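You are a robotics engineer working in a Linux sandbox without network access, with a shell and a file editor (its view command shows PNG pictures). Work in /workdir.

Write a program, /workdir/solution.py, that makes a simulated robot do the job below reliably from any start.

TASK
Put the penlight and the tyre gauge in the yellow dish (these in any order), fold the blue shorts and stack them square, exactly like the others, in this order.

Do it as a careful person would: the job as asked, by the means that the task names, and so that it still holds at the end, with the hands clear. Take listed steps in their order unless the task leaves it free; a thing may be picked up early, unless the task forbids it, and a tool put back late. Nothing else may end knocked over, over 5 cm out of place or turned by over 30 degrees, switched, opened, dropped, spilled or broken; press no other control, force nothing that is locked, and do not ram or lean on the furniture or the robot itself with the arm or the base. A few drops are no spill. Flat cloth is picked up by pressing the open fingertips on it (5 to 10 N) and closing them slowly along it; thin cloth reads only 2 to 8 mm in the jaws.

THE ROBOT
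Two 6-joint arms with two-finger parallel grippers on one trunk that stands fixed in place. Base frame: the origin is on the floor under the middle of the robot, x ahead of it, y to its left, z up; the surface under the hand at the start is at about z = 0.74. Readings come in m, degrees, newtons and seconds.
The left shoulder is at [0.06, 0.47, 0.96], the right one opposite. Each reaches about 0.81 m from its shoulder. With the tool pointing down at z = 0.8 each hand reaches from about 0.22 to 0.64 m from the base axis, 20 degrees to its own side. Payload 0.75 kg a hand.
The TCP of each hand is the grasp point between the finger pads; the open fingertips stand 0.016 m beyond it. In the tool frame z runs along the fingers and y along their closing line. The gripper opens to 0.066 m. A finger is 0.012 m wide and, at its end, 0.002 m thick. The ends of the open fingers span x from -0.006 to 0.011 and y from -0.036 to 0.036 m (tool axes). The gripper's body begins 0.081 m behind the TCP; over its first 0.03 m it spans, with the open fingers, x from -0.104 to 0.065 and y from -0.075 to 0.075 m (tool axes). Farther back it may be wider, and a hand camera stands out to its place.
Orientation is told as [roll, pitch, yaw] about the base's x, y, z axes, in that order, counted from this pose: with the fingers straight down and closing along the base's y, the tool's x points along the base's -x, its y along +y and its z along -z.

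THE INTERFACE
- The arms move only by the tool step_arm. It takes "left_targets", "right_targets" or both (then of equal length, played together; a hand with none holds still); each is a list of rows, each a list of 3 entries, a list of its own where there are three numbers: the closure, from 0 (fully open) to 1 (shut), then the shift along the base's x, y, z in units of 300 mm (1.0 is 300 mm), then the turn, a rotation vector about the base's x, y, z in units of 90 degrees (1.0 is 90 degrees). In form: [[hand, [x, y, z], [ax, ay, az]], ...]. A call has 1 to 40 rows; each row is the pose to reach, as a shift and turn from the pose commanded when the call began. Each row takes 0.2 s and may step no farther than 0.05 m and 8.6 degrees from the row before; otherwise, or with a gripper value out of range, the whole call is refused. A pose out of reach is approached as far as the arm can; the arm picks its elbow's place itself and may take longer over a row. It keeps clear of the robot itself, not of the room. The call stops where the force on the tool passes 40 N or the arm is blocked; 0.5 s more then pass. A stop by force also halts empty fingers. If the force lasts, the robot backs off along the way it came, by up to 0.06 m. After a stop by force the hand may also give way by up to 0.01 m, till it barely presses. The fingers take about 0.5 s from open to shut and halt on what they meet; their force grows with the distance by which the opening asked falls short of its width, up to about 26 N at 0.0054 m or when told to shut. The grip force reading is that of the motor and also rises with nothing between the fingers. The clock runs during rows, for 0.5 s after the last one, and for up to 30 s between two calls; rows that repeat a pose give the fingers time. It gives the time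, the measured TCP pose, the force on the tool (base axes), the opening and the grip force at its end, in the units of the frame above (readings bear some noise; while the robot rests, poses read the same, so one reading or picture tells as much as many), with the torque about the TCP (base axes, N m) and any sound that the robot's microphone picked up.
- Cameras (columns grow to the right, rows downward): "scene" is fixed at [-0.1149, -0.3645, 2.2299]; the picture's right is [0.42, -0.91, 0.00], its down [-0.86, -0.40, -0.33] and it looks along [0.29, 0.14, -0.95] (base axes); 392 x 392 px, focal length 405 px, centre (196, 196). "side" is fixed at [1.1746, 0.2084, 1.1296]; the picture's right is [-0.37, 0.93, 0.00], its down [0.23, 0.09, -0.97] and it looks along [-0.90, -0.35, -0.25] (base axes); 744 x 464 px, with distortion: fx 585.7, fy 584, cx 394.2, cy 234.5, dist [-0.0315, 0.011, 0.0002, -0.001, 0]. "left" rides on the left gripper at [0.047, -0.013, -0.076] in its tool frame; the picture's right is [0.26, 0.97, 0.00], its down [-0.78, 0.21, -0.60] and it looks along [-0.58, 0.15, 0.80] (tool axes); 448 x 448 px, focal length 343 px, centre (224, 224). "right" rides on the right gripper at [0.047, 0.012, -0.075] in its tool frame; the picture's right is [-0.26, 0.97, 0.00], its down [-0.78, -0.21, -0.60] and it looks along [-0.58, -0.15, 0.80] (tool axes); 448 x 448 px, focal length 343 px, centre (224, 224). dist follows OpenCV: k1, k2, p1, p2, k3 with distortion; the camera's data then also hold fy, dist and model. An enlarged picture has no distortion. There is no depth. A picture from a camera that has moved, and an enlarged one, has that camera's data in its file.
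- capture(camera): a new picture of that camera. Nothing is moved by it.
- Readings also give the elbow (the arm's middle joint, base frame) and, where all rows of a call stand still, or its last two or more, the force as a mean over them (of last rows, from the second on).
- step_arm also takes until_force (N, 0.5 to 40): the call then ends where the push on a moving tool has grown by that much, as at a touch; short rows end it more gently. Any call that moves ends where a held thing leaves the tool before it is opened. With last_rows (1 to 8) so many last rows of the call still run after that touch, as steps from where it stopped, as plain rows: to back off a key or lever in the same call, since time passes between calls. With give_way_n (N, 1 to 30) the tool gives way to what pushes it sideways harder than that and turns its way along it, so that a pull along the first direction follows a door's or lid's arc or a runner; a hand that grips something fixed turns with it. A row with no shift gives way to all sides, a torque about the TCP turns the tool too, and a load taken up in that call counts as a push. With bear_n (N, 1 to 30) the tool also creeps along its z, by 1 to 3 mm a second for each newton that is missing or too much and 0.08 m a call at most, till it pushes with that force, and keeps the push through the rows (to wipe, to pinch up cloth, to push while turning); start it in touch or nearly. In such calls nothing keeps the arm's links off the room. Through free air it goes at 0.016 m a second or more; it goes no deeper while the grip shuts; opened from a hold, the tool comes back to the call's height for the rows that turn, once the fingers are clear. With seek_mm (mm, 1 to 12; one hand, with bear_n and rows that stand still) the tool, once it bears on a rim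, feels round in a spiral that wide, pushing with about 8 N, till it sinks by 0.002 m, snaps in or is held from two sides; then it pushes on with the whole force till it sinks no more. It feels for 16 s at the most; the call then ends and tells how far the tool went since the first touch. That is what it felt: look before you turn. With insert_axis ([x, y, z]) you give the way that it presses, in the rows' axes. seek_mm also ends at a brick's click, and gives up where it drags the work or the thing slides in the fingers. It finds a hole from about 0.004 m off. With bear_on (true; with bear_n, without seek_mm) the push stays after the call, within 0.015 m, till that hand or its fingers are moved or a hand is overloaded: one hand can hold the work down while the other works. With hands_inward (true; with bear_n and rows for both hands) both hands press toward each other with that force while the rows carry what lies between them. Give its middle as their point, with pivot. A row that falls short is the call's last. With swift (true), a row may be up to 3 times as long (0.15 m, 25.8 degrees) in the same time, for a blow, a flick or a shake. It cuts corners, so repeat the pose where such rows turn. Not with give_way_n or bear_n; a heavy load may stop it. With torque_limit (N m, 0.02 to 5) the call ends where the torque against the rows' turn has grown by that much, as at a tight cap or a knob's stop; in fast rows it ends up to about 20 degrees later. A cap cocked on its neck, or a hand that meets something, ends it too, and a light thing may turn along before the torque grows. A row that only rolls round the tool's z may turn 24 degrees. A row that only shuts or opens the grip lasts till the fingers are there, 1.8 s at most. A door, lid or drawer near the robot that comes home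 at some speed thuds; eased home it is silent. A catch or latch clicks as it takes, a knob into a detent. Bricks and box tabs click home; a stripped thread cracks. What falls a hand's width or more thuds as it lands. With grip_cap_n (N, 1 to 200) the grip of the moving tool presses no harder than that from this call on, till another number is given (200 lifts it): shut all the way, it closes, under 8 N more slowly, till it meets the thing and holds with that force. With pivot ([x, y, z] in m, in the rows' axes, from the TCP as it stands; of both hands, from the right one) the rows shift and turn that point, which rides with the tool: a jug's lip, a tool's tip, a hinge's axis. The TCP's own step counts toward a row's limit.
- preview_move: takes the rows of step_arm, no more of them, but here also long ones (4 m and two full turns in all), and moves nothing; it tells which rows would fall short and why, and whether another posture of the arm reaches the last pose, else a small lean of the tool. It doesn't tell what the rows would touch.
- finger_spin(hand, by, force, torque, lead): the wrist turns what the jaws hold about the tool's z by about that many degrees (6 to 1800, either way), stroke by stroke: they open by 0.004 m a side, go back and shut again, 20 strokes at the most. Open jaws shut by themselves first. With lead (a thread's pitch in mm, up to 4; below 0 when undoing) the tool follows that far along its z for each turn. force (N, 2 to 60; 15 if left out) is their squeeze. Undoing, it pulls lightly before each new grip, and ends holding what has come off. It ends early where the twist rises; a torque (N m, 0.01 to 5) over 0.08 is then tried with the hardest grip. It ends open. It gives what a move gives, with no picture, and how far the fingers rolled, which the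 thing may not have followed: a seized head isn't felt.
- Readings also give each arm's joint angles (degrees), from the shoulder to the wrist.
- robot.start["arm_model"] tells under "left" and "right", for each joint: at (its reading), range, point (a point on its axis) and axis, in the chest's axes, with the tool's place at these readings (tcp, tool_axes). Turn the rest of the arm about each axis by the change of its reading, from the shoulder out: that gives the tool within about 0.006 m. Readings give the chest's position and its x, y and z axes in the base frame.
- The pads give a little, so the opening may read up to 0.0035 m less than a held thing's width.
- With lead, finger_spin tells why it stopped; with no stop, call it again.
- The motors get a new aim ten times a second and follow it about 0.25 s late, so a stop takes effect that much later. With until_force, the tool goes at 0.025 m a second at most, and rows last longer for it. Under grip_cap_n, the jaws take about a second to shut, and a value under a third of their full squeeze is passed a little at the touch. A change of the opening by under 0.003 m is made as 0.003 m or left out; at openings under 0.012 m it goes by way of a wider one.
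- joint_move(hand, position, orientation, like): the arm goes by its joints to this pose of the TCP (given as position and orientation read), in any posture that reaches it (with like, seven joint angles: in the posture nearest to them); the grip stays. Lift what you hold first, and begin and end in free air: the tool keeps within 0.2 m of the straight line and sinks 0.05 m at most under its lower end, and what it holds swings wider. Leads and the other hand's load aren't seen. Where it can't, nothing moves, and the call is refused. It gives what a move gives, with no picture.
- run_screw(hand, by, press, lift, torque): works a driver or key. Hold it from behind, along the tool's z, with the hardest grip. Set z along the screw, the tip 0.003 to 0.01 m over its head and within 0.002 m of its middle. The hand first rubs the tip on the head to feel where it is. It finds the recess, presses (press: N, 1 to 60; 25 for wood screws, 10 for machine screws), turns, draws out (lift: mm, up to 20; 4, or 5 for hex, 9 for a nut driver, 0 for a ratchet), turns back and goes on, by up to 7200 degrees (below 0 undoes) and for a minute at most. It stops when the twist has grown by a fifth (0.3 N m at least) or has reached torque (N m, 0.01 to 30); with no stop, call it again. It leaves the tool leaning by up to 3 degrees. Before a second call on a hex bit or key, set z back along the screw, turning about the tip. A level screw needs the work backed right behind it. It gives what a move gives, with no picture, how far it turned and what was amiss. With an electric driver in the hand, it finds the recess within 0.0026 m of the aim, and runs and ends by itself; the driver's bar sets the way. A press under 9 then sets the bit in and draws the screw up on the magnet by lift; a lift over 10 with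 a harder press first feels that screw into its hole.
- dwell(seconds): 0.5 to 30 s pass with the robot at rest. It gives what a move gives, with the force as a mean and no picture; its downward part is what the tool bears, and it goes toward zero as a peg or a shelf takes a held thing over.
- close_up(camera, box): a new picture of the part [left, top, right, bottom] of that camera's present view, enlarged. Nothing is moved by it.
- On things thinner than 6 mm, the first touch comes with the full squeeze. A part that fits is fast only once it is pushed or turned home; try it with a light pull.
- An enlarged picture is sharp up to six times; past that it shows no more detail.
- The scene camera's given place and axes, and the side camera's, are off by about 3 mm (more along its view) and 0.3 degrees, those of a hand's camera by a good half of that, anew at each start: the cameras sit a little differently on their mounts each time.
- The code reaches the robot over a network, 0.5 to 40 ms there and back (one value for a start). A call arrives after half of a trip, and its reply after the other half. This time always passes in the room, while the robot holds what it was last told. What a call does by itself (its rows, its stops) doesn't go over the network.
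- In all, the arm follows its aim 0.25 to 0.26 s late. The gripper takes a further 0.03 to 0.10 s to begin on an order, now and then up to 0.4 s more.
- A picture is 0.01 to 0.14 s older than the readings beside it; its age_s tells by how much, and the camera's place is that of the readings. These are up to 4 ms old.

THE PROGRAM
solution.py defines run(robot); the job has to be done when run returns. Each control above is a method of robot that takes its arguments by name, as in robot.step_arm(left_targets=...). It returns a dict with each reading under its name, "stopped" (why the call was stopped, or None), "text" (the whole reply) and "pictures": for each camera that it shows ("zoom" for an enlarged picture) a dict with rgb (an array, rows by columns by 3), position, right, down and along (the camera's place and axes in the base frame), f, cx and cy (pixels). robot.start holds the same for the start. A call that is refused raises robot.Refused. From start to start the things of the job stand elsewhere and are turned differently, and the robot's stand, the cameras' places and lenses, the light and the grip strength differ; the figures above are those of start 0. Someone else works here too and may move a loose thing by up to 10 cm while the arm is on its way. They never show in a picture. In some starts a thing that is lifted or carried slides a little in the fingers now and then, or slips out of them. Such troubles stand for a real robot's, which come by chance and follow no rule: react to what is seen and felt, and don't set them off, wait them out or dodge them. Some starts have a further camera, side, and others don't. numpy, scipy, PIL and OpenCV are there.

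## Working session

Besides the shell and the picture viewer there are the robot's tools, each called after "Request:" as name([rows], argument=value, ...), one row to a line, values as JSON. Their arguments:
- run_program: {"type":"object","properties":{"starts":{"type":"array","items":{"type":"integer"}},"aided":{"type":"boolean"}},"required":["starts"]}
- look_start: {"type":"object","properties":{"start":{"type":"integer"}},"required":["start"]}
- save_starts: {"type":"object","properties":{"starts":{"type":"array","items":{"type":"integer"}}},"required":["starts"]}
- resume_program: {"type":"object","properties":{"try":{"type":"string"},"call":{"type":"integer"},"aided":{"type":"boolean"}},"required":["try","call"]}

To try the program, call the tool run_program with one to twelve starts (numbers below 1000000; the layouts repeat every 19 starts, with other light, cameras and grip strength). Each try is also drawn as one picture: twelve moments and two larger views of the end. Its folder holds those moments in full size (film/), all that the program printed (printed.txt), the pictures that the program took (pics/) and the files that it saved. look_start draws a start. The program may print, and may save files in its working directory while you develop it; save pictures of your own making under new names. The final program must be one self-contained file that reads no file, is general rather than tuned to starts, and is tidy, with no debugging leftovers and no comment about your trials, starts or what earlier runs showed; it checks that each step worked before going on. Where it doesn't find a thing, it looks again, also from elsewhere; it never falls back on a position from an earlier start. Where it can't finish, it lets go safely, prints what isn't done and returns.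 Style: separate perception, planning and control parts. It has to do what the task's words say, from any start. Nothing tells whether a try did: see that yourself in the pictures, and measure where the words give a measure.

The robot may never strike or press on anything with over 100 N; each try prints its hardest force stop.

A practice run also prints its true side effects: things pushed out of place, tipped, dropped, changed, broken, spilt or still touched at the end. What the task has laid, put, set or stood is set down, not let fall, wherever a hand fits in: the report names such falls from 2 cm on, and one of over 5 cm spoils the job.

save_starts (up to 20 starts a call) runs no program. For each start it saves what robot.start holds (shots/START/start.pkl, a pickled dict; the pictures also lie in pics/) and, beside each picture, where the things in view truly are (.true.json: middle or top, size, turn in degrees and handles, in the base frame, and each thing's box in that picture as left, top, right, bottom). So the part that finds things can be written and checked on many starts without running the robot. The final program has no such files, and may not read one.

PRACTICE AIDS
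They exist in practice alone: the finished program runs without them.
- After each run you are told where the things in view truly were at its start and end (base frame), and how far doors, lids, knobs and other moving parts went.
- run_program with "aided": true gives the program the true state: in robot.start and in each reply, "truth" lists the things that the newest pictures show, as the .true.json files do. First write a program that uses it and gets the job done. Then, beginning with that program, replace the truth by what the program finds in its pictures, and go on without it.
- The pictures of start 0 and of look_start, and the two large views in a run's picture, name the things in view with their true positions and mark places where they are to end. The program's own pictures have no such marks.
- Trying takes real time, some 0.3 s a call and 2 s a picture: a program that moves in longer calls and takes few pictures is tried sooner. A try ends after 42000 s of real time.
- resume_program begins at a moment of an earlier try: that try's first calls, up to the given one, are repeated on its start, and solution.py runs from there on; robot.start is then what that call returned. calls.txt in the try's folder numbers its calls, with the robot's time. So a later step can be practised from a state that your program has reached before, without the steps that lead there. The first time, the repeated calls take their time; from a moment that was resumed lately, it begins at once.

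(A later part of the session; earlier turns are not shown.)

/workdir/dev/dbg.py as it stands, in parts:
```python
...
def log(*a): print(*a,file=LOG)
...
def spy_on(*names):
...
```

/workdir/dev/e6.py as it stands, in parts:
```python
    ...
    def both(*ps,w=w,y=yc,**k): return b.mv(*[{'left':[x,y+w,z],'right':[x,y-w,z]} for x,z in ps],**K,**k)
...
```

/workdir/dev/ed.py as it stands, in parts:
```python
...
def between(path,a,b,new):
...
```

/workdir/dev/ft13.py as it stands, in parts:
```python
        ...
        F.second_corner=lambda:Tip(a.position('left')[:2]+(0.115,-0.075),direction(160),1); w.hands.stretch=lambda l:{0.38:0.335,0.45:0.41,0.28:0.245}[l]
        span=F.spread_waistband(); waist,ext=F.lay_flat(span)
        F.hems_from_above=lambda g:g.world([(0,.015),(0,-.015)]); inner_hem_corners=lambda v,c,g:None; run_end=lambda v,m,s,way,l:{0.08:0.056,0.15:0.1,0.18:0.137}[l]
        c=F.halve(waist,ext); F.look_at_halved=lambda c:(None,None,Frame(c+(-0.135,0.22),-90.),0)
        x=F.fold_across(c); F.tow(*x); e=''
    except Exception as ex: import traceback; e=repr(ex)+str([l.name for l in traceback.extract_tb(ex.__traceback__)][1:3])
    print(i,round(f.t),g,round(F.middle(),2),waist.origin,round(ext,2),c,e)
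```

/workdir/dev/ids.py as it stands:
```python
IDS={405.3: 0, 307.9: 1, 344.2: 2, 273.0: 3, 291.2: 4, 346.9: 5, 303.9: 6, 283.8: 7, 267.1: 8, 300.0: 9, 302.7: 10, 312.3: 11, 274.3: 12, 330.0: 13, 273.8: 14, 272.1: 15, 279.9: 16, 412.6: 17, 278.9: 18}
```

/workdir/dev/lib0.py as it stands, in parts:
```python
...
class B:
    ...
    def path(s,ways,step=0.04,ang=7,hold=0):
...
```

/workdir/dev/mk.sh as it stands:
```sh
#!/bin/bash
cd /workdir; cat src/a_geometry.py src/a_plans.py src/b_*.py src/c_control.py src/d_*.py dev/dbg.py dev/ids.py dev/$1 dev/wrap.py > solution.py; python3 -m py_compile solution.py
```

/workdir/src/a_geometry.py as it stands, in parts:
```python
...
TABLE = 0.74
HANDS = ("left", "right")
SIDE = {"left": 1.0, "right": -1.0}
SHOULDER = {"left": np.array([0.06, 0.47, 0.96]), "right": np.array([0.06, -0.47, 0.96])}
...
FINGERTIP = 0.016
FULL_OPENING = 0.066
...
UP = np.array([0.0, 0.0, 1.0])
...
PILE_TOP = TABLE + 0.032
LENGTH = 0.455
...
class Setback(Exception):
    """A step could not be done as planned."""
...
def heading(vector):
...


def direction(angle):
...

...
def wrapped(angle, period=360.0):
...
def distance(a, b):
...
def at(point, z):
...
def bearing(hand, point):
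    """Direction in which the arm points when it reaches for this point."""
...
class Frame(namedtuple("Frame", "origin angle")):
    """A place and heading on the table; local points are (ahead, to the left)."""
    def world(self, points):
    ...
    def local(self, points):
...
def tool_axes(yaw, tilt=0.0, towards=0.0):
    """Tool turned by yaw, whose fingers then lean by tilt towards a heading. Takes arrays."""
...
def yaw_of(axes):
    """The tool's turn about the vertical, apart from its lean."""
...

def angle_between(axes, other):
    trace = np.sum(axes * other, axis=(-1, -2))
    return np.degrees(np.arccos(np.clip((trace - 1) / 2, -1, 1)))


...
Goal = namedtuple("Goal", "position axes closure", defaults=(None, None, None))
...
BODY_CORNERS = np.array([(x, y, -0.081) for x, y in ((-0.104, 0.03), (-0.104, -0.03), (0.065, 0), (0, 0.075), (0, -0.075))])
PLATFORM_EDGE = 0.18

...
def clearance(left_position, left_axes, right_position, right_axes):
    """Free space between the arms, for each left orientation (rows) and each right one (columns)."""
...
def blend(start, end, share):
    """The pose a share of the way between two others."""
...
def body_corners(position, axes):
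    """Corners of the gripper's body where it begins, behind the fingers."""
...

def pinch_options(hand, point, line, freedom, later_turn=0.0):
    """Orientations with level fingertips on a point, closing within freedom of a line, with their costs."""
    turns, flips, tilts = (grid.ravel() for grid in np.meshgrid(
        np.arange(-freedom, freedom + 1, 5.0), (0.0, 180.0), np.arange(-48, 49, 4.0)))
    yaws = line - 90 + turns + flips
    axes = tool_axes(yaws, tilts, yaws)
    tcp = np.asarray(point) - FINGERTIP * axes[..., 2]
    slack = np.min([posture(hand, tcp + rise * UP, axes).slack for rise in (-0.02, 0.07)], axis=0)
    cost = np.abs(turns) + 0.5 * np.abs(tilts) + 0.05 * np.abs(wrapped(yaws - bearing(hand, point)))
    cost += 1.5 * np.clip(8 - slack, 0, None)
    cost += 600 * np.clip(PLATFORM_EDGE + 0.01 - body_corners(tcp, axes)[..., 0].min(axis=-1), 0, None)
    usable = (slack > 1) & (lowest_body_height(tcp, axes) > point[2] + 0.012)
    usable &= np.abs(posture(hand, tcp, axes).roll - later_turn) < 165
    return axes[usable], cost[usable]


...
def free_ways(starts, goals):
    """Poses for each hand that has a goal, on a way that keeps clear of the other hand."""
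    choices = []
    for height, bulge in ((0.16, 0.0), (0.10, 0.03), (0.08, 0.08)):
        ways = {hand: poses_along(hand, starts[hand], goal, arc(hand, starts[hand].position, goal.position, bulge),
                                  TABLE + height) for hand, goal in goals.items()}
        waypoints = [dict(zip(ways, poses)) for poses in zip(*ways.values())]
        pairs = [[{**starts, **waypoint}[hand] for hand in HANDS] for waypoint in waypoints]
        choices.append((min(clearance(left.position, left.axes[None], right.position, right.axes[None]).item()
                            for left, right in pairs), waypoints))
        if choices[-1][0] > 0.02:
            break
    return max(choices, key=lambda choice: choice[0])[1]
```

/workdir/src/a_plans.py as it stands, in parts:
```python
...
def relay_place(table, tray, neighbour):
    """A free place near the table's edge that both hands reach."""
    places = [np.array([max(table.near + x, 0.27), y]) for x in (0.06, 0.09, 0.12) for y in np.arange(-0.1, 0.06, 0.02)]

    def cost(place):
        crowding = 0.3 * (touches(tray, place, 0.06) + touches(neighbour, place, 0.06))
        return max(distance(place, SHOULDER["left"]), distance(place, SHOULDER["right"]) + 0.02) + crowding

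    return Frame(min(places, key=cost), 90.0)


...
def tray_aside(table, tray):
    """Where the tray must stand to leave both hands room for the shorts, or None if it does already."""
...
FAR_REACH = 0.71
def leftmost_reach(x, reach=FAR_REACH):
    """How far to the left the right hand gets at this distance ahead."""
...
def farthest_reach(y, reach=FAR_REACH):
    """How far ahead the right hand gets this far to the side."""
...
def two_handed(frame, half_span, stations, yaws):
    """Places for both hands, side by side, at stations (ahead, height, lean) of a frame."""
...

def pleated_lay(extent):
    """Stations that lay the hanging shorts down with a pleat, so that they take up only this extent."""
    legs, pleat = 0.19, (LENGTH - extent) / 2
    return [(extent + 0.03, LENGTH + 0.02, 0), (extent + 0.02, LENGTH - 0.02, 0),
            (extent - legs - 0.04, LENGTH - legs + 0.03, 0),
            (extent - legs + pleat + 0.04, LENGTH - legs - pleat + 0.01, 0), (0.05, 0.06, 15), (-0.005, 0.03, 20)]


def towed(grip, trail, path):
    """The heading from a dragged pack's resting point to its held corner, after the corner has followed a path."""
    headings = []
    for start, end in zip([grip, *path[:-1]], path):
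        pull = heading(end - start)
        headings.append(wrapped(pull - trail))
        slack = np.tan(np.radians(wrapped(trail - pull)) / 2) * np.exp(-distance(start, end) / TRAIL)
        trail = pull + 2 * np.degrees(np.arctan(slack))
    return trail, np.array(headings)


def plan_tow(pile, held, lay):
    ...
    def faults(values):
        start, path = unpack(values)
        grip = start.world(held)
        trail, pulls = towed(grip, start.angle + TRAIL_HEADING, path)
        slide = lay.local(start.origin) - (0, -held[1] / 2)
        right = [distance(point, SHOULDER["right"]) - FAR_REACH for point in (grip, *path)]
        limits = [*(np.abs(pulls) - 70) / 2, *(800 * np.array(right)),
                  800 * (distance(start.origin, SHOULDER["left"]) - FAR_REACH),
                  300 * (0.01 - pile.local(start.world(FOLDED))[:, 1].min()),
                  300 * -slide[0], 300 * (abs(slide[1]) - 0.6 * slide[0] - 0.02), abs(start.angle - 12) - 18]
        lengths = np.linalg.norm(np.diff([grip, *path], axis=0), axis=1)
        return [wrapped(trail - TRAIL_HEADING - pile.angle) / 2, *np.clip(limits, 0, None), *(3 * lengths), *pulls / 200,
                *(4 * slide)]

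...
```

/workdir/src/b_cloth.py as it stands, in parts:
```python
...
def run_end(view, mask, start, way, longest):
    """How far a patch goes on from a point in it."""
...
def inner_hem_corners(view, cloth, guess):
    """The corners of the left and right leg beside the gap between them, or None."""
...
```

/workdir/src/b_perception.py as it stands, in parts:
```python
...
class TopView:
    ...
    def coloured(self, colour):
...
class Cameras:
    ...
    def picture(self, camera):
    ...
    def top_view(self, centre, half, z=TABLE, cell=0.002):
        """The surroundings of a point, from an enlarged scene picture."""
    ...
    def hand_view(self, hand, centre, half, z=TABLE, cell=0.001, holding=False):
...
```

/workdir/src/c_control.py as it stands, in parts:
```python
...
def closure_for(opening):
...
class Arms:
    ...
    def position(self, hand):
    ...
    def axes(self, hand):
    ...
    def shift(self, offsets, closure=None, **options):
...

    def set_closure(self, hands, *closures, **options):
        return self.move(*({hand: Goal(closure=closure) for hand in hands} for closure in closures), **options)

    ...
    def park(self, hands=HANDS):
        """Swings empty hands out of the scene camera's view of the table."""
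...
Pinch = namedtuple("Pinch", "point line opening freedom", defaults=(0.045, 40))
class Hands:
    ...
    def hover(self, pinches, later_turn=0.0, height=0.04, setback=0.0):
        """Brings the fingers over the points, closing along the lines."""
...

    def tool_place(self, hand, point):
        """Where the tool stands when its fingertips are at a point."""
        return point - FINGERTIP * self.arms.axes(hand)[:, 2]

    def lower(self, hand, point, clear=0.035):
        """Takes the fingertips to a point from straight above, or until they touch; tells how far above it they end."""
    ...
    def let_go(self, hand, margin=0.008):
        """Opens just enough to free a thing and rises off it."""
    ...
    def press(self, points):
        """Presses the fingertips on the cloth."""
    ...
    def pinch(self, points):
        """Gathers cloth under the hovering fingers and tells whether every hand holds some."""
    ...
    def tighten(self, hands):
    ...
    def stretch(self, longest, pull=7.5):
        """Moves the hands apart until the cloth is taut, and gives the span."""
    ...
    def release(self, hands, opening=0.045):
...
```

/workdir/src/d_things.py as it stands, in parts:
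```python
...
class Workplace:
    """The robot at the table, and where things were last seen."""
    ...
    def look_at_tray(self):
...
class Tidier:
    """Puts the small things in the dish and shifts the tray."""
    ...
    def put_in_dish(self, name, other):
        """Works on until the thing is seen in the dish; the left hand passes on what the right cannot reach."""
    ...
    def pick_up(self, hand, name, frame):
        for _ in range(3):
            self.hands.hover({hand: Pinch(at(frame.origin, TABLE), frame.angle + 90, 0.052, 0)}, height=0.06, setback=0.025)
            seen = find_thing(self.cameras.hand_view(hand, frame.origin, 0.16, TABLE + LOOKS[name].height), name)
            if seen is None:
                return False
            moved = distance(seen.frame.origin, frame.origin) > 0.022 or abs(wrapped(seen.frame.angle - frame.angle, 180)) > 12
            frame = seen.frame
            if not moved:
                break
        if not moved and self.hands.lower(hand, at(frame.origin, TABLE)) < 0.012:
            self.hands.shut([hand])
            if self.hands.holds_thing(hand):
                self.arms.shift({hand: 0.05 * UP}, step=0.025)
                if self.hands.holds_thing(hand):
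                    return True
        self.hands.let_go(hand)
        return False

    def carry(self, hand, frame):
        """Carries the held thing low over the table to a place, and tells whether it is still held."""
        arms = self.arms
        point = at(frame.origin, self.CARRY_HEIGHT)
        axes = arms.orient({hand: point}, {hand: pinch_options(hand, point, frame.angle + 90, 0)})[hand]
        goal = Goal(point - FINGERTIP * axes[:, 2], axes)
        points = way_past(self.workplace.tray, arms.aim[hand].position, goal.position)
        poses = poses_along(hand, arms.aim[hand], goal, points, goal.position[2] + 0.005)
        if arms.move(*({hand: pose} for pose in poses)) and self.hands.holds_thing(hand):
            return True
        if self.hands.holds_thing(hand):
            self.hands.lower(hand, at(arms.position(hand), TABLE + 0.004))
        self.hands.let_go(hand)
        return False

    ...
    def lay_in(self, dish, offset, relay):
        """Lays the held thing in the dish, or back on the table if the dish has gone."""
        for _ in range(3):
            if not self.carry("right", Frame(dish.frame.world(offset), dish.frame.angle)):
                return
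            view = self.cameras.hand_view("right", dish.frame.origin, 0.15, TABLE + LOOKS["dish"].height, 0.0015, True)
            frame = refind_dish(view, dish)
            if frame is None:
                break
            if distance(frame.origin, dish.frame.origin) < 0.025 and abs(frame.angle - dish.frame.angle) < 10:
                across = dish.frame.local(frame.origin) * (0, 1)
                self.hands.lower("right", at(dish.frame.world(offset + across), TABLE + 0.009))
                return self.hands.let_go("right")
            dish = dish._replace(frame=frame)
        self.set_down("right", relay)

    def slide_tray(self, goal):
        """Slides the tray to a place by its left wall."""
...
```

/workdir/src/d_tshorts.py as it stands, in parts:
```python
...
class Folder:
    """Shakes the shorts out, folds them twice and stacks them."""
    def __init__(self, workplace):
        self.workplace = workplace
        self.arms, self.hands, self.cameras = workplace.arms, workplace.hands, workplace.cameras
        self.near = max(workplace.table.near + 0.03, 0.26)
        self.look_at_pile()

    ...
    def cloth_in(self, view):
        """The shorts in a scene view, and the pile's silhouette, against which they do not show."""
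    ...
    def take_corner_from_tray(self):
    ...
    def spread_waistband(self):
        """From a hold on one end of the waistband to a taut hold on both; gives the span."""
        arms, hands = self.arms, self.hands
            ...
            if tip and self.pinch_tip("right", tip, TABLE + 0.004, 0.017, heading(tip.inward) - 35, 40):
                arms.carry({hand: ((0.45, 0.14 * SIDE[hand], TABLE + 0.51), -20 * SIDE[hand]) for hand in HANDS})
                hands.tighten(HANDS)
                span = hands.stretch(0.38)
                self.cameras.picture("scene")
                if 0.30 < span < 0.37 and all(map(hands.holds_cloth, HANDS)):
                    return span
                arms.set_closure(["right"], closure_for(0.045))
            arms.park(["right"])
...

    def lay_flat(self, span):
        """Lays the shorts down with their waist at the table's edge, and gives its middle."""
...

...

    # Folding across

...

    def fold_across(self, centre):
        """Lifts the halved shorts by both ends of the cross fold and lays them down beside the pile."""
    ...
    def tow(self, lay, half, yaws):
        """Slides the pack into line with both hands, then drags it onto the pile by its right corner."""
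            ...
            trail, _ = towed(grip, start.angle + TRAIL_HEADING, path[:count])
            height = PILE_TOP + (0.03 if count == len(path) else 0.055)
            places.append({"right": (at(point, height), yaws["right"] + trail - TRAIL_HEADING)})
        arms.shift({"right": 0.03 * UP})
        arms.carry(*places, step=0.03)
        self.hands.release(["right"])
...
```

View /workdir/view/a.png

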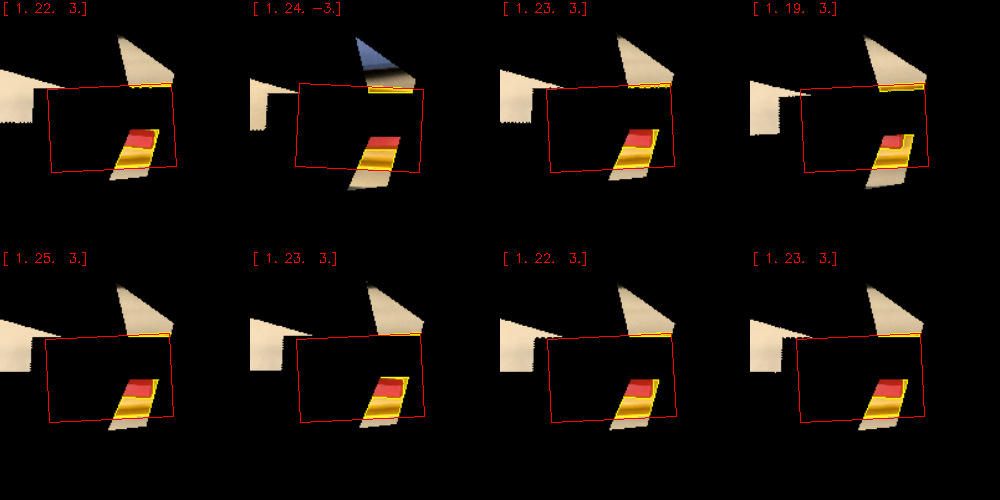

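```bash
cd /workdir && python3 - <<'E'
import sys; sys.path.insert(0,'dev'); from ed import *
between('d_things.py','            if distance(frame.origin, dish.frame.origin) < 0.025 and','                return self.hands.let_go("right")','''            along, across = dish.frame.local(frame.origin)
            if abs(along) < 0.045 and abs(across) < 0.02:
                self.hands.lower("right", at(dish.frame.world(offset + (0, across)), TABLE + 0.009))
''')
sub('d_things.py','frame.angle + 90, 0.052, 0)}','frame.angle + 90, 0.052, 45)}')
sub('d_things.py','pinch_options(hand, point, frame.angle + 90, 0)})[hand]','''
                                         pinch_options(hand, point, frame.angle + 90, 0, tilt=tilt_of(arms.axes(hand)))})[hand]''')
sub('d_things.py','{hand: point}, {hand: \n','{hand: point}, {hand:\n')
sub('a_geometry.py','def angle_between(','''def tilt_of(axes):
    """How far the tool leans about its closing line."""
    return -np.degrees(np.arcsin(axes[2, 0]))


def angle_between(''')
sub('a_geometry.py','PLATFORM_EDGE = 0.18','PLATFORM_EDGE = 0.185')
sub('a_geometry.py','freedom, later_turn=0.0):','freedom, later_turn=0.0, tilt=0.0):')
sub('a_geometry.py','0.5 * np.abs(tilts) +','0.5 * np.abs(tilts - tilt) +')
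sub('a_geometry.py','''    cost += 600 * np.clip(PLATFORM_EDGE + 0.01 - body_corners(tcp, axes)[..., 0].min(axis=-1), 0, None)
''','''    room = body_corners(tcp, axes)[..., 0].min(axis=-1) - PLATFORM_EDGE
    cost += 600 * np.clip(0.008 - room, 0, None) + 100 * (room < 0)
''')
sub('a_plans.py','max(table.near + x, 0.27)','max(table.near + x, 0.275)')
# closed-loop reach
sub('c_control.py','''    def set_closure(''','''    def settle(self, positions, tolerance=0.004):
        """Brings the hands to positions as they are read, against the joints' friction."""
        for _ in range(3):
            offsets = {hand: position - self.position(hand) for hand, position in positions.items()}
            if max(map(np.linalg.norm, offsets.values())) < tolerance or not self.shift(offsets):
                break

    def set_closure(''')
sub('c_control.py','''        for _ in range(3):
            offset = place + clear * UP - arms.position(hand)
            if np.linalg.norm(offset) < 0.003 or not arms.shift({hand: offset}):
                break
''','''        arms.settle({hand: place + clear * UP}, 0.003)
''')
between('a_plans.py','def pleated_lay','def towed','''def pleated_lay(extent):
    """Stations that lay the hanging shorts down with a pleat, so that they take up only this extent."""
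    legs, pleat = 0.17, (LENGTH - extent) / 2
    return [(extent + 0.02, LENGTH + 0.09, 0), (extent + 0.02, LENGTH - 0.02, 0),
            (extent - legs - 0.04, LENGTH - legs + 0.03, 0),
            (extent - legs + pleat + 0.04, LENGTH - legs - pleat + 0.01, 0), (0.05, 0.06, 15), (-0.005, 0.03, 20)]


''')
sub('d_tshorts.py','max(workplace.table.near + 0.03, 0.26)','max(workplace.table.near + 0.025, 0.26)')
sub('d_tshorts.py','''                arms.carry({hand: ((0.45, 0.14 * SIDE[hand], TABLE + 0.51), -20 * SIDE[hand]) for hand in HANDS})
                hands.tighten(HANDS)
                span = hands.stretch(0.38)
                self.cameras.picture("scene")
                if 0.30 < span < 0.37 and all(map(hands.holds_cloth, HANDS)):
                    return span
''','''                if self.hang_by_waist():
                    return
''')
sub('d_tshorts.py','to a taut hold on both; gives the span.','to a taut hold on both.')
between('d_tshorts.py','    def lay_flat(','    # Folding across','''    def hang_by_waist(self):
        """Lifts both pinches, and tells whether they are a waistband's width apart."""
        self.arms.carry({hand: ((0.46, 0.14 * SIDE[hand], TABLE + 0.56), -20 * SIDE[hand]) for hand in HANDS})
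        span = self.hands.stretch(0.38)
        self.cameras.picture("scene")
        return 0.29 < span < 0.37 and all(map(self.hands.holds_cloth, HANDS))

    def lay_flat(self, shorter):
        """Lays the shorts down with their waist at the table's edge; gives where the hands let go, and the extent."""
        frame = Frame(np.array([self.near, np.clip(self.pile_edge + 0.07, -0.08, 0.0)]), 0.0)
        extent = min(0.37, farthest_reach(frame.origin[1]) + 0.04 - self.near) - shorter
        self.arms.carry(*two_handed(frame, self.hands.span() / 2, pleated_lay(extent), {"left": -20, "right": 20}))
        ends = {hand: self.hands.fingertips(hand)[:2] for hand in HANDS}
        self.hands.release(HANDS)
        self.arms.park()
        return ends, extent

    def take_waist_again(self, ends):
        points = {hand: at(ends[hand] + (0.012, -0.005 * SIDE[hand]), TABLE + 0.005) for hand in HANDS}
        self.hands.hover({hand: Pinch(points[hand], 90 - 20 * SIDE[hand], 0.045, 25) for hand in HANDS}, height=0.05)
        for hand in HANDS:
            self.cameras.picture(hand)
        return self.hands.pinch(points) and self.hang_by_waist()

    # Folding lengthwise

    def hems_from_above(self, guess):
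        view = self.cameras.top_view(guess.origin - (0.1, 0), 0.33, TABLE + 0.005)
        return inner_hem_corners(view, self.cloth_in(view)[0], guess)

    def take_waist_middle(self, waist):
        point = at(waist.origin, TABLE + 0.004)
        for _ in range(2):
            self.hands.hover({"left": Pinch(point, waist.angle + 90, 0.045, 15)}, -90, height=0.05)
            view = self.cameras.hand_view("left", point, 0.08, TABLE + 0.008)
            ahead = direction(waist.angle)
            edge = 0.04 - run_end(view, view.coloured("blue"), point[:2] + 0.04 * ahead, -ahead, 0.08)
            if abs(edge + 0.016) < 0.02:
                point = point + at((edge + 0.016) * ahead, 0)
            if self.hands.pinch({"left": point}):
                return True
            self.hands.release(["left"])
        return False

    def take_hems(self, corners):
        """Pinches the inner corners of both legs together, first closing the gap between them."""
        arms, hands = self.arms, self.hands
        for _ in range(5):
            middle = corners.mean(axis=0)
            skew = np.clip(np.degrees(np.arctan2(corners[1, 0] - corners[0, 0], 0.06)), -30, 30)
            point = at(middle - (0.018, 0), TABLE + 0.004)
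            if distance(point, SHOULDER["right"]) > FAR_REACH:
                return False
            hands.hover({"right": Pinch(point, 90 + skew, FULL_OPENING, 35)}, -90, height=0.05)
            view = self.cameras.hand_view("right", middle, 0.1, TABLE + 0.005)
            seen = inner_hem_corners(view, view.coloured("blue"), Frame(middle, 0.0))
            corners = corners if seen is None else seen
            if distance(corners.mean(axis=0), middle) > 0.025:
                continue
            gap = corners[0, 1] - corners[1, 1]
            point = at(corners.mean(axis=0) - (0.018, 0), TABLE + 0.004)
            if gap > 0.022:
                hands.press({"right": point})
                arms.set_closure(["right"], closure_for(max(FULL_OPENING + 0.008 - gap, 0.025)))
                arms.settle({"right": hands.tool_place("right", point) + 0.04 * UP}, 0.02)
                corners = corners.mean(axis=0) + [(0, 0.004), (0, -0.004)]
            elif hands.pinch({"right": point}):
                return True
            else:
                hands.release(["right"])
        return False

    def take_centre_line(self):
        """From a hold on the waistband's ends to a hold on its middle and on the legs' inner corners."""
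        for shorter in (0.0, 0.025, 0.01, 0.04):
            ends, extent = self.lay_flat(shorter)
            waist = Frame((ends["left"] + ends["right"]) / 2, heading(ends["left"] - ends["right"]) - 90)
            corners = self.hems_from_above(Frame(waist.world((extent - 0.02, 0)), 0.0))
            if corners is not None and self.take_hems(corners) and self.take_waist_middle(waist):
                return
            self.hands.release(HANDS)
            if not self.take_waist_again(ends):
                break
        raise Setback("the shorts do not lie flat")

    def halve(self):
        """Lifts the shorts by their centre line and lays them down doubled, across the table."""
        arms, hands = self.arms, self.hands
        self.cameras.picture("scene")
        yaws = {hand: wrapped(yaw_of(arms.aim[hand].axes) - 90) for hand in HANDS}
        line = self.near + 0.025
        y = np.clip(self.middle(), -0.07, leftmost_reach(line + 0.235, 0.7) + 0.05)
        centre = np.array([max(0.45, line + 0.15), y])
        arms.carry(*(two_handed(Frame(centre, angle), half, [(0, height, 0)], yaws)[0]
                     for angle, half, height in ((65, 0.16, 0.26), (35, 0.18, 0.32), (0, 0.19, 0.35))))
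        span = hands.stretch(0.45)
        self.cameras.picture("scene")
        arms.carry(*two_handed(Frame(np.array([line, y]), 0.0), span / 2,
                               [(0.33, 0.33, 0), (0.30, 0.26, 0), (0.04, 0.06, 10), (0, 0.028, 10)], yaws))
        hands.release(HANDS)
        arms.park()
        return np.array([line + 0.12, y])

''')
sub('c_control.py','''    def tool_place(''','''    def fingertips(self, hand):
        return self.arms.position(hand) + FINGERTIP * self.arms.axes(hand)[:, 2]

    def tool_place(''')
sub('d_tshorts.py','''        arms.shift({"right": 0.03 * UP})
''','''        arms.settle({"right": at(arms.position("right"), PILE_TOP + 0.05)}, 0.012)
''')
sub('d_tshorts.py','(0.03 if count == len(path) else 0.055)','(0.035 if count == len(path) else 0.06)')
sub('a_plans.py','300 * (0.01 - pile.local','300 * (0.03 - pile.local')
E
cat > dev/e14.py <<'E'
spy_on('tip_near','inner_hem_corners','fit_garment','plan_tow')
def main(r):
    w=Workplace(r); t=Tidier(w); log('TABLE',w.table,w.warmth); home=w.look_at_tray()
    t.put_in_dish('penlight','tyre gauge'); t.put_in_dish('tyre gauge','penlight')
    goal=tray_aside(w.table,w.look_at_tray())
    if goal is not None: t.slide_tray(goal)
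    f=Folder(w); log('STAGE corner'); f.take_corner_from_tray(); f.spread_waistband(); log('STAGE hung')
    f.take_centre_line(); log('STAGE line'); c=f.halve(); log('STAGE halved')
    x=f.fold_across(c); log('STAGE packed',x); f.tow(*x); log('STAGE towed',f.pile)
    if 'side' in r.start['pictures']: w.cameras.picture('side')
E
python3 - <<'E'
s=open('/workdir/dev/ft13.py').read()
s=s.replace("span=F.spread_waistband(); waist,ext=F.lay_flat(span)","F.spread_waistband(); w.hands.span=lambda:0.33")
s=s.replace("c=F.halve(waist,ext);","F.take_centre_line(); c=F.halve();").replace(",waist.origin,round(ext,2),c,e",",c,e").replace("    try:\n","    c=None\n    try:\n")
open('/workdir/dev/ft13.py','w').write(s)
E
dev/mk.sh e14.py && python3 dev/ft13.py && grep -B1 BAD /tmp/fk/log.txt | cut -c1-210 | grep -v '^--' | paste - - | cut -c1-260 | head -30
```

```text
0 120 [0.542 0.337] -0.13 [ 0.407 -0.07 ] 
1 117 None 0.14 [0.405 0.108] 
2 34 None 0.04 None Setback('the left hand does not reach [0.71 0.08 1.28]')['take_centre_line', 'lay_flat']
3 117 [0.509 0.429] -0.06 [ 0.405 -0.06 ] 
4 34 None 0.03 None Setback('the left hand does not reach [0.7  0.08 1.28]')['take_centre_line', 'lay_flat']
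5 115 None 0.12 [0.405 0.108] 
6 117 [0.485 0.408] -0.04 [ 0.405 -0.041] 
7 34 [0.621 0.434] -0.05 None Setback('the left hand does not reach [0.7  0.08 1.28]')['take_centre_line', 'lay_flat']
8 34 None 0.08 None Setback('the left hand does not reach [0.71 0.08 1.28]')['take_centre_line', 'lay_flat']
9 118 None 0.1 [0.405 0.098] 
10 34 None -0.07 None Setback('the left hand does not reach [0.68 0.08 1.28]')['take_centre_line', 'lay_flat']
11 119 [0.516 0.391] -0.05 [ 0.405 -0.051] 
12 118 None 0.01 [0.405 0.011] 
13 146 None 0.11 [0.499 0.008] 
14 117 [0.498 0.386] -0.06 [ 0.405 -0.062] 
15 33 None 0.05 None Setback('the left hand does not reach [0.7  0.08 1.28]')['take_centre_line', 'lay_flat']
16 34 [0.566 0.454] -0.03 None Setback('the left hand does not reach [0.66 0.08 1.28]')['take_centre_line', 'lay_flat']
17 118 [0.56 0.41] -0.01 [ 0.405 -0.009] 
18 120 [0.469 0.354] -0.12 [ 0.405 -0.07 ] 
```

```bash
cd /workdir && python3 - <<'E'
import sys; sys.path.insert(0,'dev'); from ed import *
sub('a_plans.py','[(extent + 0.02, LENGTH + 0.09, 0), (extent + 0.02, LENGTH - 0.02, 0),','[(extent - 0.04, LENGTH + 0.08, 0), (extent, LENGTH + 0.03, 0), (extent + 0.02, LENGTH - 0.02, 0),')
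sub('d_tshorts.py','+ 0.07, -0.08, 0.0)','+ 0.07, -0.05, 0.0)')
E
dev/mk.sh e14.py && python3 dev/ft13.py && grep -B1 BAD /tmp/fk/log.txt | cut -c1-210 | grep -v '^--' | paste - - | cut -c1-260 | head -30
```

```text
0 119 [0.542 0.337] -0.13 [ 0.407 -0.07 ] 
1 117 None 0.14 [0.405 0.108] 
2 143 None 0.04 [0.503 0.003] 
3 116 [0.509 0.429] -0.06 [ 0.405 -0.06 ] 
4 145 None 0.03 [0.455 0.033] 
5 115 None 0.12 [0.405 0.108] 
6 116 [0.485 0.408] -0.04 [ 0.405 -0.041] 
7 143 [0.621 0.434] -0.05 [ 0.451 -0.048] 
8 144 None 0.08 [ 0.507 -0.003] 
9 117 None 0.1 [0.405 0.098] 
10 118 None -0.07 [ 0.435 -0.07 ] 
11 118 [0.516 0.391] -0.05 [ 0.405 -0.051] 
12 117 None 0.01 [0.405 0.011] 
13 145 None 0.11 [0.499 0.008] 
14 116 [0.498 0.386] -0.06 [ 0.405 -0.062] 
15 142 None 0.05 [0.455 0.05 ] 
16 117 [0.566 0.454] -0.03 [ 0.419 -0.029] 
17 117 [0.56 0.41] -0.01 [ 0.405 -0.009] 
18 119 [0.469 0.354] -0.12 [ 0.405 -0.07 ] 
#36 [63.1 rt8] hover<take_waist_middle | l [ 0.26 -0.05  0.81] e[0 0 0] F[  0 -10  12] o0.045 g25 y0 t0	    >> BAD {'gap': -7}
#72 [128.3 rt11] withdraw<release | l [0.633 0.101 0.831] e[0 0 0] F[  0 -10  12] o0.045 g25 y-83 t50	    >> BAD {'left': -1}
#73 [133.8 rt11] park<tow | l [0.11 0.73 1.  ] e[0 0 0] F[  0 -10  12] o0.045 g25 y45 t0	    >> BAD {'left': -1}
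#36 [63.3 rt14] hover<take_waist_middle | l [ 0.26 -0.05  0.81] e[0 0 0] F[  0 -10  12] o0.045 g25 y0 t0	    >> BAD {'gap': -7}
#72 [127.9 rt21] withdraw<release | l [0.64  0.114 0.831] e[0 0 0] F[  0 -10  12] o0.045 g25 y-86 t50	    >> BAD {'left': -2}
#73 [133.4 rt21] park<tow | l [0.11 0.73 1.  ] e[0 0 0] F[  0 -10  12] o0.045 g25 y45 t0	    >> BAD {'left': -1}
#36 [63.5 rt22] hover<take_waist_middle | l [ 0.26 -0.05  0.81] e[0 0 0] F[  0 -10  12] o0.045 g25 y0 t0	    >> BAD {'gap': -7}
#36 [63.7 rt26] hover<take_waist_middle | l [ 0.26 -0.05  0.81] e[0 0 0] F[  0 -10  12] o0.045 g25 y0 t0	    >> BAD {'gap': -7}
#36 [64.3 rt28] hover<take_waist_middle | l [ 0.26 -0.05  0.81] e[0 0 0] F[  0 -10  12] o0.045 g25 y0 t0	    >> BAD {'gap': -7}
#36 [63.5 rt33] hover<take_waist_middle | l [ 0.26 -0.05  0.81] e[0 0 0] F[  0 -10  12] o0.045 g25 y0 t0	    >> BAD {'gap': -7}
#36 [64.5 rt38] hover<take_waist_middle | l [ 0.274 -0.05   0.81 ] e[0 0 0] F[  0 -10  12] o0.045 g25 y0 t0	    >> BAD {'gap': -5}
#36 [63.9 rt40] hover<take_waist_middle | l [ 0.26 -0.05  0.81] e[0 0 0] F[  0 -10  12] o0.045 g25 y0 t0	    >> BAD {'gap': -7}
#36 [63.7 rt42] hover<take_waist_middle | l [ 0.26 -0.05  0.81] e[0 0 0] F[  0 -10  12] o0.045 g25 y0 t0	    >> BAD {'gap': -7}
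```

```bash
cd /workdir && python3 - <<'E'
import sys; sys.path.insert(0,'dev'); from ed import *
sub('a_geometry.py','((0.16, 0.0), (0.10, 0.03), (0.08, 0.08))','((0.16, 0.0), (0.17, -0.08), (0.10, 0.03), (0.08, 0.08))')
E
dev/mk.sh e14.py && python3 dev/ft13.py | grep -c Setback; grep -B1 BAD /tmp/fk/log.txt | cut -c1-210 | grep -v '^--' | paste - - | cut -c1-260 | head -30
```

```text
0
#36 [63.1 rt8] hover<take_waist_middle | l [ 0.26 -0.05  0.81] e[0 0 0] F[  0 -10  12] o0.045 g25 y0 t0	    >> BAD {'gap': -7}
#72 [128.3 rt12] withdraw<release | l [0.633 0.101 0.831] e[0 0 0] F[  0 -10  12] o0.045 g25 y-83 t50	    >> BAD {'left': -1}
#73 [133.8 rt12] park<tow | l [0.11 0.73 1.  ] e[0 0 0] F[  0 -10  12] o0.045 g25 y45 t0	    >> BAD {'left': -1}
#36 [63.3 rt15] hover<take_waist_middle | l [ 0.26 -0.05  0.81] e[0 0 0] F[  0 -10  12] o0.045 g25 y0 t0	    >> BAD {'gap': -7}
#72 [127.9 rt21] withdraw<release | l [0.64  0.114 0.831] e[0 0 0] F[  0 -10  12] o0.045 g25 y-86 t50	    >> BAD {'left': -2}
#73 [133.4 rt21] park<tow | l [0.11 0.73 1.  ] e[0 0 0] F[  0 -10  12] o0.045 g25 y45 t0	    >> BAD {'left': -1}
#36 [63.5 rt22] hover<take_waist_middle | l [ 0.26 -0.05  0.81] e[0 0 0] F[  0 -10  12] o0.045 g25 y0 t0	    >> BAD {'gap': -7}
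#36 [63.7 rt27] hover<take_waist_middle | l [ 0.26 -0.05  0.81] e[0 0 0] F[  0 -10  12] o0.045 g25 y0 t0	    >> BAD {'gap': -7}
#36 [64.3 rt29] hover<take_waist_middle | l [ 0.26 -0.05  0.81] e[0 0 0] F[  0 -10  12] o0.045 g25 y0 t0	    >> BAD {'gap': -7}
#36 [63.5 rt33] hover<take_waist_middle | l [ 0.26 -0.05  0.81] e[0 0 0] F[  0 -10  12] o0.045 g25 y0 t0	    >> BAD {'gap': -7}
#36 [64.5 rt38] hover<take_waist_middle | l [ 0.274 -0.05   0.81 ] e[0 0 0] F[  0 -10  12] o0.045 g25 y0 t0	    >> BAD {'gap': -5}
#36 [63.9 rt40] hover<take_waist_middle | l [ 0.26 -0.05  0.81] e[0 0 0] F[  0 -10  12] o0.045 g25 y0 t0	    >> BAD {'gap': -7}
#36 [63.7 rt42] hover<take_waist_middle | l [ 0.26 -0.05  0.81] e[0 0 0] F[  0 -10  12] o0.045 g25 y0 t0	    >> BAD {'gap': -7}
```

```bash
cd /workdir && cat > /tmp/t.py <<'E'
exec(open('/workdir/dev/lib.py').read())
pr=np.array([0.26+0.35-0.018,-0.05,0.744]); ax,c=pinch_options('right',pr,90,35,-90); R=ax[np.argmin(c)]; print(yaw_of(R),tilt_of(R))
st={'right':Goal(pr-FINGERTIP*R[:,2]+0.025*UP,R,1.),'left':Goal(np.array([0.11,0.73,1.]),tool_axes(45.),0.)}
g={'left':Goal(np.array([0.26,-0.05,0.81]),tool_axes(0.),0.)}
W=free_ways(st,g); p=st['left']
for w in W:
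    print(w['left'].position,round(yaw_of(w['left'].axes)),[round(1000*clearance(*(lambda b:(b.position,b.axes[None]))(blend(p,w['left'],s)),st['right'].position,R[None]).item()) for s in (.25,.5,.75,1)]); p=w['left']
E
python3 /tmp/t.py; grep -B6 "#36 .*hover<take_waist" /tmp/fk/log.txt | sed -n '15,21p' | cut -c1-150
```

```text
0.0 40.00000000000001
[0.281 0.729 0.962] 36 [652, 655, 657, 656]
[0.446 0.61  0.924] 27 [636, 596, 558, 521]
[0.522 0.391 0.886] 18 [464, 407, 351, 296]
[0.459 0.143 0.848] 9 [234, 174, 118, 59]
[ 0.26 -0.05  0.81] 0 [17, 14, -8, 8]
[ 0.26 -0.05  0.81] 0 [8, 8, 8, 8]
#36 [63.7 rt3] hover<take_waist_middle | l [ 0.26  -0.029  0.81 ] e[0 0 0] F[  0 -10  12] o0.045 g25 y0 t0
--
#30 [53.6 rt8] take_hems<take_centre_line | r [ 0.582 -0.05   0.796] e[0 0 0] F[ 0 10 12] o0.04400000000000001 g25 y-0 t40
#31 [54.3 rt8] hover<take_hems | r [ 0.582 -0.05   0.806] e[0 0 0] F[ 0 10 12] o0.066 g25 y-0 t40
#32 capture right
#33 [55.6 rt8] press<pinch | r [ 0.582 -0.05   0.742] e[0 0 0] F[ 0 10 12] o0.066 g25 y-0 t40
#34 [56.3 rt8] shut<pinch | r [ 0.582 -0.05   0.742] e[0 0 0] F[ 0 10 12] o0.003 g25 y-0 t40
```

```bash
cd /workdir && python3 - <<'E'
import sys; sys.path.insert(0,'dev'); from ed import *
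sub('d_tshorts.py','''            elif hands.pinch({"right": point}):
                return True
''','''            elif hands.pinch({"right": point}):
                lean = (30, bearing("right", point) + 20)
                return arms.carry({"right": (at(point, TABLE + 0.045), yaw_of(arms.aim["right"].axes), lean)})
''')
E
dev/mk.sh e14.py && python3 dev/ft13.py | grep -c Setback; grep -B1 BAD /tmp/fk/log.txt | cut -c1-210 | grep -v '^--' | paste - - | cut -c1-260 | head -30
```

```text
0
#73 [129.6 rt12] withdraw<release | l [0.633 0.101 0.831] e[0 0 0] F[  0 -10  12] o0.045 g25 y-83 t50	    >> BAD {'left': -1}
#74 [135.1 rt12] park<tow | l [0.11 0.73 1.  ] e[0 0 0] F[  0 -10  12] o0.045 g25 y45 t0	    >> BAD {'left': -1}
#73 [129.0 rt22] withdraw<release | l [0.64  0.114 0.831] e[0 0 0] F[  0 -10  12] o0.045 g25 y-86 t50	    >> BAD {'left': -2}
#74 [134.5 rt22] park<tow | l [0.11 0.73 1.  ] e[0 0 0] F[  0 -10  12] o0.045 g25 y45 t0	    >> BAD {'left': -1}
```

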